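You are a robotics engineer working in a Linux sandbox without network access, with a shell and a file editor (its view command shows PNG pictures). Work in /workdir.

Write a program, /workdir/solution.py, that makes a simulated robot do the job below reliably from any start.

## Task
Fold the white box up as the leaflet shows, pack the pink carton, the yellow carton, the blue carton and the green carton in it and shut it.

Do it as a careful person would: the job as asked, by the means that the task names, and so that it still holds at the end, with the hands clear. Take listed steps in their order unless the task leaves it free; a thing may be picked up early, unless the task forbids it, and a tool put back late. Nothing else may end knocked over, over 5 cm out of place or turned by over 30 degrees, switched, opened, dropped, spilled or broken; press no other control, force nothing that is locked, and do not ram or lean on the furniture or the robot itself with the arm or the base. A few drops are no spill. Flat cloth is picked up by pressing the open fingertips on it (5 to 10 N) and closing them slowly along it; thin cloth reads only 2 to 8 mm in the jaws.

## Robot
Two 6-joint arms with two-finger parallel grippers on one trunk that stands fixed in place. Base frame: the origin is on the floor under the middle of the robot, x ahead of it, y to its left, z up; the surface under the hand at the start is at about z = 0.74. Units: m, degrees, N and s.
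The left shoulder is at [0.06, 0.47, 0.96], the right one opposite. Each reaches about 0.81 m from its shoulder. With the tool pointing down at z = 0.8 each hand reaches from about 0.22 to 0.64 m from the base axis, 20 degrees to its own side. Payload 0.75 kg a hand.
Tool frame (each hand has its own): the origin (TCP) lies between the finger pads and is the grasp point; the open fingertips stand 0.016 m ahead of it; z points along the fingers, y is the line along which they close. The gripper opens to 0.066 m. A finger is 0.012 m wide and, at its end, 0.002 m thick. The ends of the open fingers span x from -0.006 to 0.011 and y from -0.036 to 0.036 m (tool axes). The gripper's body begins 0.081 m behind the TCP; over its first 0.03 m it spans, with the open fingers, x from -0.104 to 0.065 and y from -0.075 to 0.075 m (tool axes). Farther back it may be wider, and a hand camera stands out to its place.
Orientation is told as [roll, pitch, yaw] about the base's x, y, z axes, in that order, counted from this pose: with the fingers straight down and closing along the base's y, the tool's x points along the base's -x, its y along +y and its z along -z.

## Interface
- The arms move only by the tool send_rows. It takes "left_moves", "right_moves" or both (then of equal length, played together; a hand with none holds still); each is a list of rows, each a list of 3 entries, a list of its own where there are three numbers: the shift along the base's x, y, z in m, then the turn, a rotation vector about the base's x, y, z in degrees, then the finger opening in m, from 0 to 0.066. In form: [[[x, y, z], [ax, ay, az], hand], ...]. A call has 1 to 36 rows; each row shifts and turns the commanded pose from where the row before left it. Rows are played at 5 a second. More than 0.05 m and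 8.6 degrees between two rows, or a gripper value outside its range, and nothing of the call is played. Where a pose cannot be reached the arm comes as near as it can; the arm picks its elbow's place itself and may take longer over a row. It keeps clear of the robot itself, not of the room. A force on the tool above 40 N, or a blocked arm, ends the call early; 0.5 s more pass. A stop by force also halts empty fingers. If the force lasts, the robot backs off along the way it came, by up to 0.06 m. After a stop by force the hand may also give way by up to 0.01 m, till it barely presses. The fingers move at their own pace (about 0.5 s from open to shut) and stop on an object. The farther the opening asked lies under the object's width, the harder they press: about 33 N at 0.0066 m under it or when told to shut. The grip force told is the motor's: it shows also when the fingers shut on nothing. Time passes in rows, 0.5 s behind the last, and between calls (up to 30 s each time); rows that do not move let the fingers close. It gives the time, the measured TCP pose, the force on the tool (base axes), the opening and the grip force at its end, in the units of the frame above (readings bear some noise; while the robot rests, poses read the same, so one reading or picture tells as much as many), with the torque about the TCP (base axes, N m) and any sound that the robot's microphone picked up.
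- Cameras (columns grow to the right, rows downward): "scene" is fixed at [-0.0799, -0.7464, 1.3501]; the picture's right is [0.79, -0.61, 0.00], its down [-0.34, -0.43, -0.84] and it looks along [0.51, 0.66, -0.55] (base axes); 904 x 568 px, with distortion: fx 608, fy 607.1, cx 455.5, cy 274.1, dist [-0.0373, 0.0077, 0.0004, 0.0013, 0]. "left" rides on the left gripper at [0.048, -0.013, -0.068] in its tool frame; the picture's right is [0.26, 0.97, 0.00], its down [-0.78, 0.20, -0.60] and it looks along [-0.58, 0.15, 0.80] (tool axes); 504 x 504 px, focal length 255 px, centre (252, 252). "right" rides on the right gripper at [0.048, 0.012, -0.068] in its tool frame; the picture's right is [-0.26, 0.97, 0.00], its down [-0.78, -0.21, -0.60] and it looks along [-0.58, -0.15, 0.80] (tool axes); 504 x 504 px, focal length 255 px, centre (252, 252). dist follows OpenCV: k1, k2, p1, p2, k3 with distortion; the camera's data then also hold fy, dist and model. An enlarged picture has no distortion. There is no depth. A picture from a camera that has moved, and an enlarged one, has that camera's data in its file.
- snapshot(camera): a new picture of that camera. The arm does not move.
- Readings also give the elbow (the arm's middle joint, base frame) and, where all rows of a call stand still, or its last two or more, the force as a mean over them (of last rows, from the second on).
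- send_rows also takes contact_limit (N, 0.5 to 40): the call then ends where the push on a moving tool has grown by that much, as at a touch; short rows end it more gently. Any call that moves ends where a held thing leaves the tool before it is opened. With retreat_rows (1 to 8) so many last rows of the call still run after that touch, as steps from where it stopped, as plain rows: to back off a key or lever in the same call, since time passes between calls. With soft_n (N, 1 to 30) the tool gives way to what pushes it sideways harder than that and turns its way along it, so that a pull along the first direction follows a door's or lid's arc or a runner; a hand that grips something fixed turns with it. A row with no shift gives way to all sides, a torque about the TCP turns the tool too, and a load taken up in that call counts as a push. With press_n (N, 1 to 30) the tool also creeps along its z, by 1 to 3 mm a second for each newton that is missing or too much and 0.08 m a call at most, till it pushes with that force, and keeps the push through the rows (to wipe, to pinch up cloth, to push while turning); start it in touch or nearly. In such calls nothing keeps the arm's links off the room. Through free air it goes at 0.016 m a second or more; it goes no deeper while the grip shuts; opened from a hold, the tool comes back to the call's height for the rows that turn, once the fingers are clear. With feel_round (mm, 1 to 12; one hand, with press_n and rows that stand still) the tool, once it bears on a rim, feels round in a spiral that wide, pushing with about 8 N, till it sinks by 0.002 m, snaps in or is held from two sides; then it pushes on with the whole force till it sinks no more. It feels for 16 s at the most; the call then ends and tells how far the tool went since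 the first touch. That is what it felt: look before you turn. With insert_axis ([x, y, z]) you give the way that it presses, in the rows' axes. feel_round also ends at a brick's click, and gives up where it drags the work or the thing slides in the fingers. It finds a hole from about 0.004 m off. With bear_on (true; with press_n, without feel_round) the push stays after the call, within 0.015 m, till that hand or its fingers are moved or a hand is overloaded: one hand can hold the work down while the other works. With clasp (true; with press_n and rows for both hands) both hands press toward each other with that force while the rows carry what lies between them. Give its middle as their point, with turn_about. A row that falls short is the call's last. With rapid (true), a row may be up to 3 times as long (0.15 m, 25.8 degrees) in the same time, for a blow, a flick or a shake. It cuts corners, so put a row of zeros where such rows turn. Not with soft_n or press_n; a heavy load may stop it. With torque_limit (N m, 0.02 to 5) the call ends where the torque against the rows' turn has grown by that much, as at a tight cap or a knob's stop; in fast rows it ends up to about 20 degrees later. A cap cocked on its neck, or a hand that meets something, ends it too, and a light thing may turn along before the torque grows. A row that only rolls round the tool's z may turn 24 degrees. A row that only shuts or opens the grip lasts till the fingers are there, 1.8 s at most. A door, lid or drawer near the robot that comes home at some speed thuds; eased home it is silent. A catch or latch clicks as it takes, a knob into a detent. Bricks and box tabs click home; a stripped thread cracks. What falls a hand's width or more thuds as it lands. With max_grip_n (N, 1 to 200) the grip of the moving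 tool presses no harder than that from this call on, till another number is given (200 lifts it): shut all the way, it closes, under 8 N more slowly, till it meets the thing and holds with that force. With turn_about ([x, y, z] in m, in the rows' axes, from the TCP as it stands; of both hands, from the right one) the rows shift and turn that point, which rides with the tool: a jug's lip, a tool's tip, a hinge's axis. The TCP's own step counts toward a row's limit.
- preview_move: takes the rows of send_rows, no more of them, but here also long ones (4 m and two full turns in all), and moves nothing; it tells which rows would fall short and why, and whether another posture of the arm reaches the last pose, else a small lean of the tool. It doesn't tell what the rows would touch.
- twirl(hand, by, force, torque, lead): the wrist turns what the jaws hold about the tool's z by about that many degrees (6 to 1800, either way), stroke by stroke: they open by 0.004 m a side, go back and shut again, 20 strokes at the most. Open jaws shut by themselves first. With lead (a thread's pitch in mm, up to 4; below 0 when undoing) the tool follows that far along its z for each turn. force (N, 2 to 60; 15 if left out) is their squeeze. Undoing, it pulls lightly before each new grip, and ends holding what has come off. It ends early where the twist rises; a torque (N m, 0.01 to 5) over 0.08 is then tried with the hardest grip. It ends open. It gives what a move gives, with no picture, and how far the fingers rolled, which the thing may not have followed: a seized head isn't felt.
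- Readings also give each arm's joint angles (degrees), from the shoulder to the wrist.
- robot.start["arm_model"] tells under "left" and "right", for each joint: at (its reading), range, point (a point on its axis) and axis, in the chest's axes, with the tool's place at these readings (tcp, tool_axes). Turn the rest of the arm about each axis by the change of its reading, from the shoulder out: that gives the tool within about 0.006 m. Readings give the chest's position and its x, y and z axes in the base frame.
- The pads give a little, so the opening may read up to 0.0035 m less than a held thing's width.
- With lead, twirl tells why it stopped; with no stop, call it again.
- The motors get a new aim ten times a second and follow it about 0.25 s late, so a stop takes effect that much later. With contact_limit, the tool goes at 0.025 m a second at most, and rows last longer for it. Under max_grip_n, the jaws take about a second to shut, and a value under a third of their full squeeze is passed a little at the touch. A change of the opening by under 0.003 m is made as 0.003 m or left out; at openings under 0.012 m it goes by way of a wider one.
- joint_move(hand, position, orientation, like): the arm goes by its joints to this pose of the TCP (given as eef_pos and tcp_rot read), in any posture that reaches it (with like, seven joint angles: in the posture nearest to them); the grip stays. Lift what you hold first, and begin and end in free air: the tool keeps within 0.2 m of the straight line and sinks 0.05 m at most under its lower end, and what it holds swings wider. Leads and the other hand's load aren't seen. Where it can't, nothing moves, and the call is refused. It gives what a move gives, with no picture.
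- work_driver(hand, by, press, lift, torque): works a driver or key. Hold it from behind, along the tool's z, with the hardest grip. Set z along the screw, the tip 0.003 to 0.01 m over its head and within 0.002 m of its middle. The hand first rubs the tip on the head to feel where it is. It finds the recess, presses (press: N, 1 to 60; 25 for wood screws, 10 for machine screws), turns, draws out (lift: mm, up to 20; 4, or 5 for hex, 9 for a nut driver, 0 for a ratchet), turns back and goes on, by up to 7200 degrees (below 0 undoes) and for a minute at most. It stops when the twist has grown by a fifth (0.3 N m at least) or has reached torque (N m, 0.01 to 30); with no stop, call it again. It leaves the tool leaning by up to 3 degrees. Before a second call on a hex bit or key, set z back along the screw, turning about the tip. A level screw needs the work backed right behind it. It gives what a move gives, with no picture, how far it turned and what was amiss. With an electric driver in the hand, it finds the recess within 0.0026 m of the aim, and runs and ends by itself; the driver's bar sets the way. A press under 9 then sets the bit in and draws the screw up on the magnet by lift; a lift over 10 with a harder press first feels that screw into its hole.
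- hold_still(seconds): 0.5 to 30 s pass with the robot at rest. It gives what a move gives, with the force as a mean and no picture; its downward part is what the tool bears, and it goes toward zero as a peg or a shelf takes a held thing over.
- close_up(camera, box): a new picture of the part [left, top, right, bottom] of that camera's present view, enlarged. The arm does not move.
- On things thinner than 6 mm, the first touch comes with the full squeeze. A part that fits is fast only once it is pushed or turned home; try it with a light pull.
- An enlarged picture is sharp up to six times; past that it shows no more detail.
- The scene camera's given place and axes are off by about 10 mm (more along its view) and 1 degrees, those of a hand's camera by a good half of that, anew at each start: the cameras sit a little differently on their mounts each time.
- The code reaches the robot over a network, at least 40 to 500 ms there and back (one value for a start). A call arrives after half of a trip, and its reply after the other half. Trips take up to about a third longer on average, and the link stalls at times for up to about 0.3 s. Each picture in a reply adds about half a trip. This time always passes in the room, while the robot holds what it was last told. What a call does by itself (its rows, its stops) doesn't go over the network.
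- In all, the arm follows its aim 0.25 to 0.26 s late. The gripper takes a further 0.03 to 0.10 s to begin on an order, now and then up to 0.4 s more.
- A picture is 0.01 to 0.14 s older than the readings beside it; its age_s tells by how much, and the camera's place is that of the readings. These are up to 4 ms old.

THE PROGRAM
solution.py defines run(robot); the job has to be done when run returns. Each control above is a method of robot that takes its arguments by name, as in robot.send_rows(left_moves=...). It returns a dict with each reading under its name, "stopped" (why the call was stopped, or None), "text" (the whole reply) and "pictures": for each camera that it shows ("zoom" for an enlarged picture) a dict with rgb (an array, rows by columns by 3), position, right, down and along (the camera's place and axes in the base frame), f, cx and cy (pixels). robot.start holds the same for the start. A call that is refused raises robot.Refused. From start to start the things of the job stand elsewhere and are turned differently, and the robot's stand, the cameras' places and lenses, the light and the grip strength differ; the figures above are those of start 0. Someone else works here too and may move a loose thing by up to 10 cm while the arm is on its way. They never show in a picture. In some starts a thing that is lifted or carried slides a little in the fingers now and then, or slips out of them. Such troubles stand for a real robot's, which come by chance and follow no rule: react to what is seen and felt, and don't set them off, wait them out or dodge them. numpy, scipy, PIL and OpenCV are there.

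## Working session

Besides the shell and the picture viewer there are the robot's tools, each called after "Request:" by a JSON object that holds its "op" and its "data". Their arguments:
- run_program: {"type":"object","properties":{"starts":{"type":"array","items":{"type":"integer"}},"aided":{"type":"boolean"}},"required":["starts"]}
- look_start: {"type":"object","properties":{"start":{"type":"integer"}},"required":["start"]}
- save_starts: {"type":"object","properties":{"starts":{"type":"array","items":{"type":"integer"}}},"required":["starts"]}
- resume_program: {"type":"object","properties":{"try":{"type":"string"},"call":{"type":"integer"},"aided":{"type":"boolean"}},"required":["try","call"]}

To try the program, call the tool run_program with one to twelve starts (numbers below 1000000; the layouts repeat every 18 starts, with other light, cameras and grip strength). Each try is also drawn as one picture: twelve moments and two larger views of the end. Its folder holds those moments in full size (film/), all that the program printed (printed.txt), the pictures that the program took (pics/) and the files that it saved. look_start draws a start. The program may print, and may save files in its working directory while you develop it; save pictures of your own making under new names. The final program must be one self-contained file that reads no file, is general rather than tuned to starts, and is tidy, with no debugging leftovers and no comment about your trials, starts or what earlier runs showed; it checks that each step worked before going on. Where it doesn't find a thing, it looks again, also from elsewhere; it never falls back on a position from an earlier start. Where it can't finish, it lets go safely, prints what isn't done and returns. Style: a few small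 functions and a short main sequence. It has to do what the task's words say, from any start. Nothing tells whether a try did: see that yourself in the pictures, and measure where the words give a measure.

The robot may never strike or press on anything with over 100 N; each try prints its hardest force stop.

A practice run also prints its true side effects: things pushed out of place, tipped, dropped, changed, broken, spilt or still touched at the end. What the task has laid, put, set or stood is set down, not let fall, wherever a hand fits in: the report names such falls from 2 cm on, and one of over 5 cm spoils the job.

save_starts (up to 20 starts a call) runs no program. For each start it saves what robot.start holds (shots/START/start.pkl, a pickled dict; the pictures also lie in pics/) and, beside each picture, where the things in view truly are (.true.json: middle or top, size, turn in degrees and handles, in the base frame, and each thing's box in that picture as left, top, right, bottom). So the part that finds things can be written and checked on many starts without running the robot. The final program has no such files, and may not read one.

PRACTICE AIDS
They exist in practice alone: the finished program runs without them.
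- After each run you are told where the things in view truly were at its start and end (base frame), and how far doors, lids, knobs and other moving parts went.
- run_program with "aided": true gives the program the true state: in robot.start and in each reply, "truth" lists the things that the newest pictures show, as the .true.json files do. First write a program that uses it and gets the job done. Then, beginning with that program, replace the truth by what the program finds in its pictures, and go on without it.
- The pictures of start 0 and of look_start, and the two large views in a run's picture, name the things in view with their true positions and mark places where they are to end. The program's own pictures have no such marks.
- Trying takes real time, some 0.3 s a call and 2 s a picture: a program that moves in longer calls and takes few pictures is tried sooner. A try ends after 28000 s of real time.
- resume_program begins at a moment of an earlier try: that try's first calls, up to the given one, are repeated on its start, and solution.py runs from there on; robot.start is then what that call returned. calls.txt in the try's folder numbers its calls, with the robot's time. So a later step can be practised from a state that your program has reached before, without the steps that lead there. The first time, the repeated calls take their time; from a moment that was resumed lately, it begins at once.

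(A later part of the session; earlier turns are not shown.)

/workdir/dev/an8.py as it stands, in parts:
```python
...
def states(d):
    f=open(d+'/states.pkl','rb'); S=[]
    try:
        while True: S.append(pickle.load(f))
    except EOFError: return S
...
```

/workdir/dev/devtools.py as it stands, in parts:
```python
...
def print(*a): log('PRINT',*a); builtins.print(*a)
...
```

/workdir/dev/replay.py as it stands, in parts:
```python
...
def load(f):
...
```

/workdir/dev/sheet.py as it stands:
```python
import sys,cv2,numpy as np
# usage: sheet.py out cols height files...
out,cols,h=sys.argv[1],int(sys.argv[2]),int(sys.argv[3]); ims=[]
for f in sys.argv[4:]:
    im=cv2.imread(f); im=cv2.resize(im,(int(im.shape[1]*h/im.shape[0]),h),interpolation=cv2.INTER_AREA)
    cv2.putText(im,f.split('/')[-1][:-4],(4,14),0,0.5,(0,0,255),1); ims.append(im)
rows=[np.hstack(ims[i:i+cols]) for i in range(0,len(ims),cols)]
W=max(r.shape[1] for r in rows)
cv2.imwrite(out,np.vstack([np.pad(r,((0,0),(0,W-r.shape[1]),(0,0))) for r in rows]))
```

View /workdir/runs/079_start15/film.png

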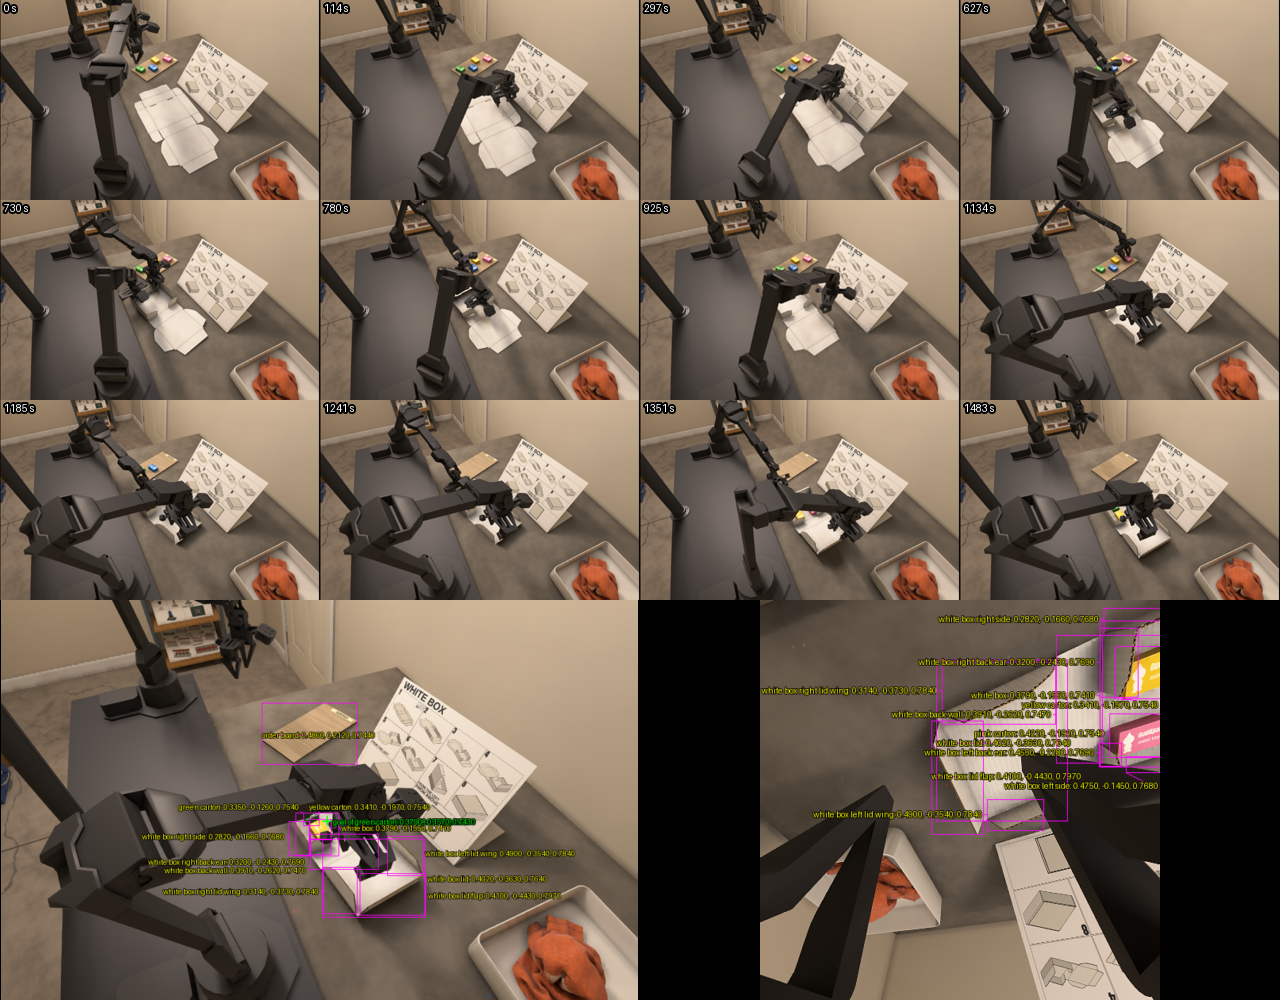

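```bash
cd /workdir && python3 dev/lg.py 079_start15 "^P\d|^look.* ok |^carton|^\d+/\d+ |^grip|^down|^PACK|^ear|^peel|^sw" | cut -c1-200 | head -34; echo; head -32 runs/079_start5/log.txt | cut -c1-200 | tail -22; echo; head -36 runs/079_start9/log.txt | cut -c1-200 | tail -27
```

```text
079_start15
FOLD_FLAP t60 left side
STOP t98 stopped in row 15 (right hand): the held thing left the tool; the commanded [] r [491.8 -183.6 758.4] [-0.5 0.5 5.1]
STOP t128 stopped in row 1 (right hand): the held thing left the tool; the commanded [] r [461. -184.7 746.5] [-1.2 -1.7 6.3]
FOLD_FLAP t167 right side
SLIDE_BOX t167 [365.7 -190.6 183.6] -> [400. -190. 188.]
FOLD_EAR t288 left front ear
SLIDE_BOX t288 [406.8 -186.7 187.5] -> [370. -230. 188.]
FOLD_EAR t348 right front ear
SLIDE_BOX t348 [372.7 -231.4 187.9] -> [410. -230. 188.]
FOLD_EAR t406 left back ear
FOLD_EAR t447 right back ear
FOLD_FLAP t488 inner wall
RAISE_FRONT_WALL t577
SLIDE_BOX t577 [406.8 -231.2 187.8] -> [320. -130. 188.]
lift t617 o [42.2 80.6] i [39.9 80.6] l -0 F [4 1 -7] g 2/12 fw=46 iw=42 ls=80 [323 -135 742] -172.0
f87 t626 o [8.5 43.1] i [-27.3 98.4] l 57 F [5 1 1] g 66/1 fw=81 iw=60 [323 -135 741] -172.0
RAISE_FRONT_WALL t640
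f87 t654 o [7.8 44.3] i [-27.6 99.9] l 57 F [4 0 1] g 66/1 fw=83 iw=62 [323 -135 741] -172.0
LOCK_FRONT_WALL t667
SLIDE_BOX t667 [324.5 -135. 188.3] -> [350. -90. 196.]
f87 t695 o [6.5 44.9] i [-28.6 100.7] l 58 F [4 1 1] g 66/1 fw=84 iw=60 ls=79 [350 -89 741] -164.0
STOP t709 stopped in row 2 (left hand): the held thing left the tool; the commanded p [] l [384.4 -9.2 767.1] [2.1 -3.8 2.]
STOP t712 stopped in row 2 (left hand): the held thing left the tool; the commanded p [] l [381.7 -6.2 765.1] [-0.5 2.3 1.3]
STOP t713 stopped in row 1 (left hand): the held thing left the tool; the commanded p [] r [358.2 -115.6 745.2] [0.3 -0.6 2.9]
STOP t716 stopped in row 2 (left hand): the held thing left the tool; the commanded p [] l [379.9 0.2 756.9] [1.6 -1.9 4.9]
STOP t717 stopped in row 2 (left hand): the held thing left the tool; the commanded p [] r [357.8 -109.2 751.6] [-0.3 -0.2 -2.]
look62 r t717 FAIL 0.22/28 [349 -88 739 195] e [1.3 -4.6] -0 fw=90/90 iw=125/123 ls=88/87 rs=88/87 wt=45/?
g30 t726 o [5.3 23.2] i [-25.1 23.4] l 0 F [2 1 -1] g 30/2 bw=0 iw=121 [347 -86 745] -164.0
right [-1.1 -24.7 -27.3] [1.1 0.3 2.] 46.0
g0 t730 o [-6. 24.5] i [-14.2 24.5] l 0 F [2 1 0] g 8/22 iw=122 wt=57 [348 -95 746] -166.0
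right [-0.6 -25.6 -27.8] [2.4 1.8 2.8] 46.0
g20 t733 o [-1.2 24.9] i [-19.9 25.1] l 0 F [-1 1 0] g 19/3 iw=118 wt=46 [347 -92 743] -164.0
right [-0.7 -26. -28.3] [1.8 1.4 2.4] 46.0

look15 r t65 ok 0.93/119 [ 457.2 -273.8  740.4   18.5] err [-1.8 -5.8] -0 |  | true 
P35    t69 60 -1 o [55.7 -0.6] i [-9.1  2.6] l 2.8 F [-7  0 22] g 64.9/0
peel   t73   o [31.2 40.5] i [-5.7  3.8] l -44.9 F [ 9  0 17] g 52.1/6
   STOP t77 stopped in row 1 (right hand): the held thing left the tool; the commanded  [] r [ 540.1 -183.9  763.3] [ 0.  -1.1 -0.3]
look16 r t84 ok 0.92/95 [ 447.5 -277.8  740.4   18.3] err [-1.5 -5.8] -1 | rs=23 | true rs=22.2
look17 r t88 ok 0.93/118 [ 447.8 -278.2  740.5   18.2] err [-1.2 -6.2] -1 | rs=22 | true rs=22.2
P38    t94 60 -1 o [53.6 -0.4] i [-11.5   2.5] l 2.5 F [ 2  1 22] g 65.2/0
   STOP t97  ["row 14 (row 14: the arm can't take that pose from this posture; short by 0.004 m and 2.0 degrees)"] r [ 530.9 -189.4  759. ] [ 5.1  2.9 20.1]
PRINT Trying again: the right hand cannot get where it is needed.
look18 r t109 ok 0.93/124 [ 424.7 -290.2  740.5   18.6] err [-1.3 -6.2] -0 | rs=34 | true rs=34.0
look19 r t113 ok 0.91/104 [ 424.8 -289.5  740.6   18.6] err [-1.2 -5.5] -0 | rs=34 | true rs=34.0
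P26    t118 0 -1 o [47.7 -0.6] i [-16.5   2.6] l 2.9 F [-7 -2 22] g 64.3/0
sw128/146/36 t128   o [-4.2  9.2] i [-14.    3.4] l -30.5 F [ 7  0 17] g 11.4/6
look20 r t140 ok 0.89/205 [ 422.4 -290.9  740.6   18.7] err [-0.6 -5.9] -0 | rs=70 | true rs=70.0
look21 r t152 ok 0.91/89 [ 422.1 -290.2  740.6   18.5] err [-0.9 -5.2] -1 | rs=71 | true rs=70.0
P34    t157 0 1 o [23.2 -0.3] i [-41.8   2.8] l 2.7 F [-2 -2 22] g 65.1/0
sw146/146/42 t166   o [-18.   15.4] i [-41.    3.2] l -27.8 F [10  1 19] g 26.1/4
look22 r t176 ok 0.94/179 [ 414.2 -292.9  740.6   18.3] err [-1.8 -4.9] -1 | rs=103 | true rbe=0.3 rfe=0.3 rs=81.5
SLIDE_BOX t176 [ 414.2 -292.9   18.3] -> [ 410.  -290.    58.3] 
look23 r t184 ok 0.73/113 [ 413.1 -294.   740.6   18. ] err [-2.9 -6. ] -1 | rs=104 | true rbe=0.3 rfe=0.3 rs=81.5
look24 r t196 FAIL 0.06/239 [ 389.  -312.   740.6   53. ] err [-28. -24.] 34 | rs=104 | true rbe=0.3 rfe=0.3 rs=74.0
look25 r t199 FAIL 0.11/282 [ 451.8 -313.4  740.6   34.9] err [ 34.8 -25.4] 16 | rs=104 | true rbe=0.3 rfe=0.3 rs=74.0

NUDGE [ 514. -276.] 4.548042409125415 14.0
FOLD_FLAP t65 left side
look15 r t69 ok 0.90/90 [ 274.8 -127.1  739.9  162.6] err [ 3.8 -1.1] -0 |  | true 
P33    t73 0 -1 o [57.  -0.2] i [-8.3  2.7] l 2.6 F [-2 -1 21] g 65.3/0
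   STOP t78 stopped in row 15 (right hand): the held thing left the tool; the commanded [] r [ 381.  -163.6  761.4] [-0.4  0.1  7.1]
peel   t78   o [33.1 38.7] i [-1.6  4.2] l -44.8 F [0 0 7] g 49.0/0
look16 r t88 ok 0.93/130 [ 271.4 -127.2  740.   162.2] err [ 4.4 -1.2] -1 | ls=17 | true ls=17.4
look17 r t92 ok 0.91/89 [ 271.6 -127.7  740.1  162.4] err [ 4.6 -1.7] -1 | ls=17 | true ls=17.4
P31    t96 0 -1 o [54.9 -0.1] i [-10.3   2.7] l 2.5 F [-3  0 22] g 65.3/0
peel   t101   o [28. 38.] i [-6.2  4.2] l -44.7 F [ 4  5 20] g 48.1/4
look18 r t111 ok 0.91/109 [ 269.5 -128.5  740.2  162.2] err [ 4.5 -1.5] -1 | ls=37 | true ls=36.4
look19 r t116 ok 0.89/72 [ 269.8 -128.5  740.2  162.3] err [ 4.8 -1.5] -1 | ls=37 | true ls=36.4
P27    t120 0 -1 o [46.9 -0.3] i [-18.1   2.7] l 2.6 F [-3 -4 23] g 65.1/0
sw138/146/37 t129   o [-8.1 10.7] i [-14.9   3.9] l -44.8 F [ 6  6 20] g 9.7/3
look20 r t141 ok 0.91/96 [ 268.9 -130.1  740.3  162.1] err [ 4.9 -1.1] -1 | ls=76 | true lbe=-1.2 lfe=-1.2 ls=76.3
look21 r t145 ok 0.91/88 [ 269.4 -129.8  740.4  162.2] err [ 5.4 -0.8] -1 | ls=77 | true lbe=-1.2 lfe=-1.2 ls=76.3
P32    t151 0 -1 o [17.1 -0.4] i [-48.1   2.3] l 2.4 F [-2 -3 27] g 65.3/0
sw138/146/36 t157   o [-15.4  17.6] i [-43.7   3.3] l -26.9 F [ 4  2 24] g 31.7/3
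look22 r t168 ok 0.90/99 [ 269.5 -129.9  740.4  161.9] err [ 5.5 -0.9] -1 | ls=80 | true lbe=-0.8 lfe=-0.8 ls=80.2
FOLD_FLAP t168 right side
SLIDE_BOX t168 [ 269.5 -129.9  161.9] -> [320. -80. 140.] 
look23 r t174 ok 0.90/78 [ 269.8 -130.2  740.4  162.1] err [ 5.8 -1.2] -1 | ls=80 | true lbe=-0.8 lfe=-0.8 ls=80.2
look24 r t184 ok 0.94/145 [318.8 -80.6 740.5 141. ] err [ 4.8 -0.6] -0 | ls=80 | true lbe=-0.8 lfe=-0.8 ls=79.7 rbe=0.2
look25 r t187 ok 0.91/87 [319.4 -81.3 740.6 141.1] err [ 5.4 -1.3] 0 | ls=80 | true lbe=-0.8 lfe=-0.8 ls=79.7
P27    t191 -60 1 o [53.8 -0.2] i [-11.2   2.7] l 2.5 F [-4  8 22] g 65.1/0
peel   t194   o [26.8 38.9] i [-9.2  3.6] l -44.4 F [ 0  3 20] g 50.4/0
look26 r t205 ok 0.92/168 [319.1 -79.2 740.6 140.7] err [ 5.1 -0.2] -0 | ls=79 rs=11 | true lbe=-0.8 lfe=-0.8 ls=79.7 rbe=0.2 rs=11.0
```

```bash
cd /workdir && cat dev/b2.py | head -40; cat dev/mock.py | head -70; python3 - <<'E'
import pickle,sys,numpy as np
np.set_printoptions(precision=2,suppress=True,linewidth=170)
for r in ('079_start15','079_start7','079_start5','079_start9'):
    f=open(f'runs/{r}/states.pkl','rb'); last=None
    while True:
        try: last=pickle.load(f)
        except EOFError: break
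    print(r,last[1]['table_edge'])
    for ob in last[1]['obstacles']:
        P=[(n[:2]*1.17,d*1.17-0.6*741) for n,d in ob if n[2]<0.9]
        V=[np.linalg.solve([a[0],b[0]],[a[1],b[1]]).round().astype(int).tolist() for a,b in zip(P,P[1:]+P[:1])]
        print('  ',len(ob)-len(P),V)
E
python3 dev/sheet.py pics/s.png 3 420 runs/079_start5/look022.jpg runs/079_start5/look023.jpg runs/079_start15/look108.jpg
```

```text
"""b2.py exp.py [run clock] : solution.py = src/*.py + devtools + exp (+ saved state)"""
import sys,pickle,glob
src=''.join(open(f).read() for f in sorted(glob.glob('/workdir/src/*.py')))
if sys.argv[1]!='final':
    src+=open('/workdir/dev/devtools.py').read()
    if len(sys.argv)>2:
        d=glob.glob('/workdir/runs/%03d_*'%int(sys.argv[2].split(':')[0])+(sys.argv[2].split(':')[1] if ':' in sys.argv[2] else ''))[0]; t=float(sys.argv[3]); f=open(d+'/states.pkl','rb'); S=[]
        try:
            while True: S.append(pickle.load(f))
        except EOFError: pass
        st=min(S[::-1],key=lambda x:abs(x[0]-t))
        import zlib,base64
        src+='import zlib,base64\nSAVED=pickle.loads(zlib.decompress(base64.b64decode(%r)))\n'%base64.b64encode(zlib.compress(pickle.dumps(st)))
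        calls=[l.split() for l in open(d+'/calls.txt')]
        print(d.split('/')[-1],'clock',st[0],'call',min(calls,key=lambda l:abs(float(l[1])-st[0]))[:4])
    src+=open(sys.argv[1]).read()
compile(src,'solution.py','exec')
open('/workdir/solution.py','w').write(src)
"""mock.py start: run solution.py against an ideal robot with no physics, to catch Python errors"""
import sys,pickle,os,time
os.makedirs('/tmp/mock',exist_ok=True); os.chdir('/tmp/mock')
exec(open('/workdir/solution.py').read())
START=pickle.load(open('/workdir/shots/%s/start.pkl'%sys.argv[1],'rb'))
class Mock:
    Refused=ValueError
    def __init__(s):
        s.start=START; s.t=0; s.A={h:Arm(h,START) for h in ('left','right')}
        s.aim={h:a.aim for h,a in s.A.items()}; s.q={h:a.q for h,a in s.A.items()}; s.gap={h:.066 for h in s.A}; s.n=0
    def reply(s,text=''):
        r={'clock':s.t,'stopped':None,'text':text}; s.n+=1
        for h in s.A:
            p,R=s.aim[h]; q=inverse(h,p+R@TIPS,R,s.q[h]); s.q[h]=q; q=q+joint_play(q)[0]; p,R=forward(h,q); m=-1 if h=='left' else 1
            r[h+'_eef_pos']=(p-R@TIPS)/1e3; r[h+'_tcp_rot']=Rotation.from_matrix(R*[-1,1,-1]).as_euler('xyz',degrees=True)
            r[h+'_joint angles']=np.insert(q*[m,1,1,m,1,m],2,0); r[h+'_finger_gap']=s.gap[h]; r[h+'_finger_force']=0; r[h+'_force']=[0,0,24.]
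        return r
    def hold_still(s,seconds): assert .5<=seconds<=30; s.t+=seconds; return s.reply()
    def send_rows(s,left_moves=None,right_moves=None,**k):
        import json; json.dumps([left_moves,right_moves,k])
        for h,rows in (('left',left_moves),('right',right_moves)):
            for d,w,g in rows or []:
                assert np.linalg.norm(d)<=.05 and np.linalg.norm(w)<=8.6 and 0<=g<=.066 and len(rows)<=36
                s.aim[h]=s.aim[h][0]+np.array(d)*1e3,turn(w)@s.aim[h][1]; s.gap[h]=.038 if g==0 and k.get('max_grip_n')==6 or g==0 and s.gap[h]==.038 else g; s.t+=.2
                p,R=s.aim[h]; s.q[h]=inverse(h,p+R@TIPS,R,s.q[h])
        s.t+=.7; return s.reply('click click' if k.get('max_grip_n')==28 else '')
    def snapshot(s,camera): return {'pictures':START['pictures']}
    def close_up(s,camera,box): return {'pictures':START['pictures']}
real=Cell.look; first=[1]
def look(c,arm,shift=24,angle=8,crease=None,moved=True,least=.55,picture=None):
    if first:
        first.pop(); ok=real(c,arm,shift,angle,crease,moved,least,picture); c.mounts.setdefault('left',c.mounts['right']); return ok
    c.sight=c.view(arm)
    if crease:
        n=crease.name; a=c.angle(n)
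        c.x[angle_index(n)]=(88 if 'ear' in n or n=='lid' else (52 if a<40 else 88) if n=='front wall' else 30 if a<24 else 82 if 'side' in n else 97 if 'wing' in n else 66)
    return True
Cell.look=look
find_footprints=lambda c,v:[(np.array([[495.,-30],[495,-440],[690,-440],[690,-30]]),False)]
def see_carton(cell,view,colour):
    if cell.cartons.get(colour): return cell.cartons[colour]
    t=[t for t in TRUE if t['name']==colour+' carton'][0]
    return Carton(np.array(t['centre'])*1e3,t['yaw'],np.array(CARTON_SIZE),1)
import json,glob
TRUE=json.load(open(glob.glob('/workdir/shots/%s/pics/*scene*.true.json'%sys.argv[1])[0])); TRUE=TRUE if isinstance(TRUE,list) else TRUE.get('things',TRUE)
R=Mock(); t0=time.time(); run(R); builtins_print=__import__('builtins').print; builtins_print('calls',R.n,'sim',R.t,'real',time.time()-t0)
079_start15 232.24201414092303
   1 [[583, -600], [668, -661], [697, -673], [697, -591], [583, -591]]
   0 [[549, 19], [559, -106], [614, -449], [697, -524], [697, 42], [627, 49]]
   1 [[507, -611], [503, -624], [511, -721], [569, -721], [573, -611], [536, -599]]
   1 [[339, 176], [375, 91], [420, 99], [657, 195], [653, 228], [605, 337], [584, 337], [396, 269], [323, 236]]
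079_start7 127.48859492004556
   1 [[566, -609], [659, -674], [698, -691], [698, -602], [566, -598]]
   0 [[698, -507], [698, -316], [677, -288], [545, -257], [498, -257], [498, -469], [583, -567]]
   0 [[692, -109], [684, -1], [529, 11], [509, 8], [493, -32], [504, -166]]
   1 [[551, -722], [518, -594], [478, -598], [474, -722]]
   1 [[327, 66], [341, 66], [498, 227], [506, 317], [437, 394], [427, 394], [226, 193], [218, 167]]
079_start5 304.36621533346874
   0 [[642, -32], [698, -401], [698, -21], [679, -21]]
   1 [[588, 234], [686, 283], [686, 293], [555, 326], [538, 288], [543, 247]]
   1 [[491, 31], [604, -2], [625, -2], [670, 144], [686, 216], [681, 246], [644, 246], [527, 225], [515, 205], [470, 43]]
079_start9 117.15341955525147
   0 [[629, -650], [697, -688], [697, -582], [600, -577]]
   0 [[513, -101], [542, -468], [582, -523], [685, -558], [711, -522], [711, -41], [699, 15], [570, 4], [513, -10]]
   1 [[307, 183], [327, 155], [340, 155], [597, 267], [597, 284], [549, 397], [488, 397], [464, 393], [327, 333], [275, 285], [275, 256]]
```

View /workdir/pics/s.png

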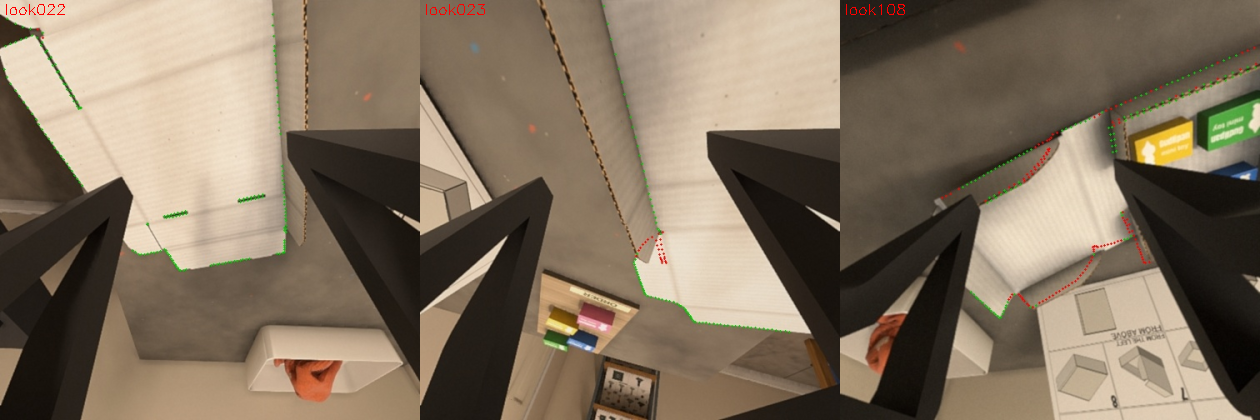

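```bash
cd /workdir && export OMP_NUM_THREADS=1 OPENBLAS_NUM_THREADS=1 && cat > dev/an30.py <<'E'
import pickle,numpy as np,cv2
ims=[]
for s in range(18):
    p=pickle.load(open(f'shots/{s}/start.pkl','rb'))['pictures']['scene']
    X,Y=np.meshgrid(np.arange(150,900,3.),np.arange(-900,-300,3.),indexing='ij')
    P=np.stack([X,Y,X*0+741+85],-1)-np.array(p['position'])*1e3
    d=P@np.column_stack([p['right'],p['down'],p['along']])
    uv=np.float32(d[...,:2]/d[...,2:]*p['f']+[p['cx'],p['cy']])
    im=cv2.remap(p['rgb'],uv[...,0],uv[...,1],cv2.INTER_LINEAR)[::-1,::-1,::-1].copy()
    for y in (-500,-600,-700): cv2.line(im,(int((-300-y)/3),0),(int((-300-y)/3),250),(0,255,0),1)
    for x in (400,500,600): cv2.line(im,(0,int((900-x)/3)),(200,int((900-x)/3)),(0,255,255),1)
    cv2.putText(im,str(s),(3,15),0,.5,(0,0,255),2); ims.append(im)
cv2.imwrite('pics/s.png',np.vstack([np.hstack(ims[i:i+6]) for i in (0,6,12)]))
E
python3 dev/an30.py; cat dev/replay.py; cat dev/an24.py
```

```text
"""replay.py rundir [first last]: run the saved looks through the present vision"""
import sys,pickle,glob,time,os
exec(''.join(open(f).read() for f in sorted(glob.glob('/workdir/src/*.py'))))
np.set_printoptions(precision=1,suppress=True,linewidth=200)
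def short(n): return ''.join(w[0] for w in n.split())
FAR=Pose(np.array([0,2000,2000.]),np.eye(3),66)
def load(f):
    d=pickle.load(open(f,'rb'))
    m=d['mount']; d['mnt']=mount=Mount(Camera(*m[0]),np.unpackbits(m[1]).reshape(504,504)>0,m[2])
    o=d.get('other',FAR); o=Pose(*o) if len(o)>2 else Pose(*o,66)
    d['view']=View(d['hand'],d['q'],mount,d['x'],o,{'rgb':cv2.imdecode(d['png'],1)})
    d['T']={t['name'].replace('white box ',''):t for t in d['truth'] or []}
    if 'creases' in d['k']: cr=d['k'].pop('creases'); d['k']['crease']=cr[0] if cr else None
    if len(d['a'])>2:
        cr=d['a'][2]; d['k']['crease']=(cr[0] if isinstance(cr[0],tuple) else cr) if cr else None; d['a']=d['a'][:2]
    if d['k'].get('crease'): d['k']['crease']=Crease(*d['k']['crease'])
    return d
def draw(view,x,exp,found,name):
    im=view.rgb[...,::-1].copy(); uv=pixels(view.camera(x),rim_points(*place_panels(x[CENTRE],x[YAW],x[ANGLES]),slice(None)))
    for i in exp: cv2.circle(im,tuple(np.int32(uv[i]+.5).tolist()),1,(0,200,0) if i in found else (0,0,255),-1)
    cv2.imwrite(name,im)
def errors(c,d):
    x=c.fit.x; t=d['T'].get('white box')
    e=np.r_[x[18:20]-np.array(t['centre'][:2])*1e3,wrap(x[YAW]-t['yaw'])] if t else np.zeros(3)
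    return e,{short(n):(round(v),round(d['T'][n]['now'])) for n,v in zip(NAMES[1:],x[ANGLES]) if 'now' in d['T'].get(n,{}) and abs(v-d['T'][n]['now'])>4}
def report(n,ok,c,d,t0):
    f=c.fit
    print(n,'ok' if ok else 'FAIL','%d/%d %.2f'%(len(f.found),len(f.expected),f.share),*errors(c,d),'%.1fs'%(time.time()-t0))
    os.makedirs('/workdir/pics/rp',exist_ok=True); draw(c.sight,f.x,f.expected,f.found,'/workdir/pics/rp/%s.jpg'%n)
def cell_of(d):
    c=Cell.__new__(Cell); c.x,c.covariance=d['x'].copy(),d['cov'].copy(); c.arms=[]; c.view=lambda arm,p=None:d['view']; c.obstacles=[]; c.table_edge=d.get('edge',0); c.cartons={}; return c
if __name__=='__main__':
    fs=sorted(glob.glob(sys.argv[1]+'/look*.pkl'))
    if len(sys.argv)>2: fs=fs[int(sys.argv[2])-1:int(sys.argv[3])]
    for f in fs:
        d=load(f)
        if not d['a']: continue
        c=cell_of(d); t0=time.time()
        ok=c.look(None,*d['a'],**d['k']); report(os.path.basename(f)[4:-4],ok,c,d,t0)
exec(open('/workdir/dev/replay.py').read().split("if __name__")[0])
out={}
for run in sys.argv[1:]:
  for f in sorted(glob.glob(run+'/look*.pkl')):
    d=pickle.load(open(f,'rb'))
    if not(d['k'].get('crease') or len(d['a'])>2 and d['a'][2]): continue
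    d=load(f); c=cell_of(d); ok=c.look(None,*d['a'],**d['k']); n=d['k']['crease'].name; F=c.fit
    P=carried_by([n]); e=np.isin(RIM_PANEL[F.expected],P).sum(); g=np.isin(RIM_PANEL[F.found],P).sum(); i=angle_index(n)
    t=d['T'].get(n,{}).get('now')
    out.setdefault(short(n),[]).append('%d/%d:%.1f%s'%(g,e,F.covariance[i,i]**.5,'?' if t is None else '' if abs(t-F.x[i])<3 else '(E%.0f)'%(F.x[i]-t)))
for k,v in out.items(): print(k,' '.join(v))
```

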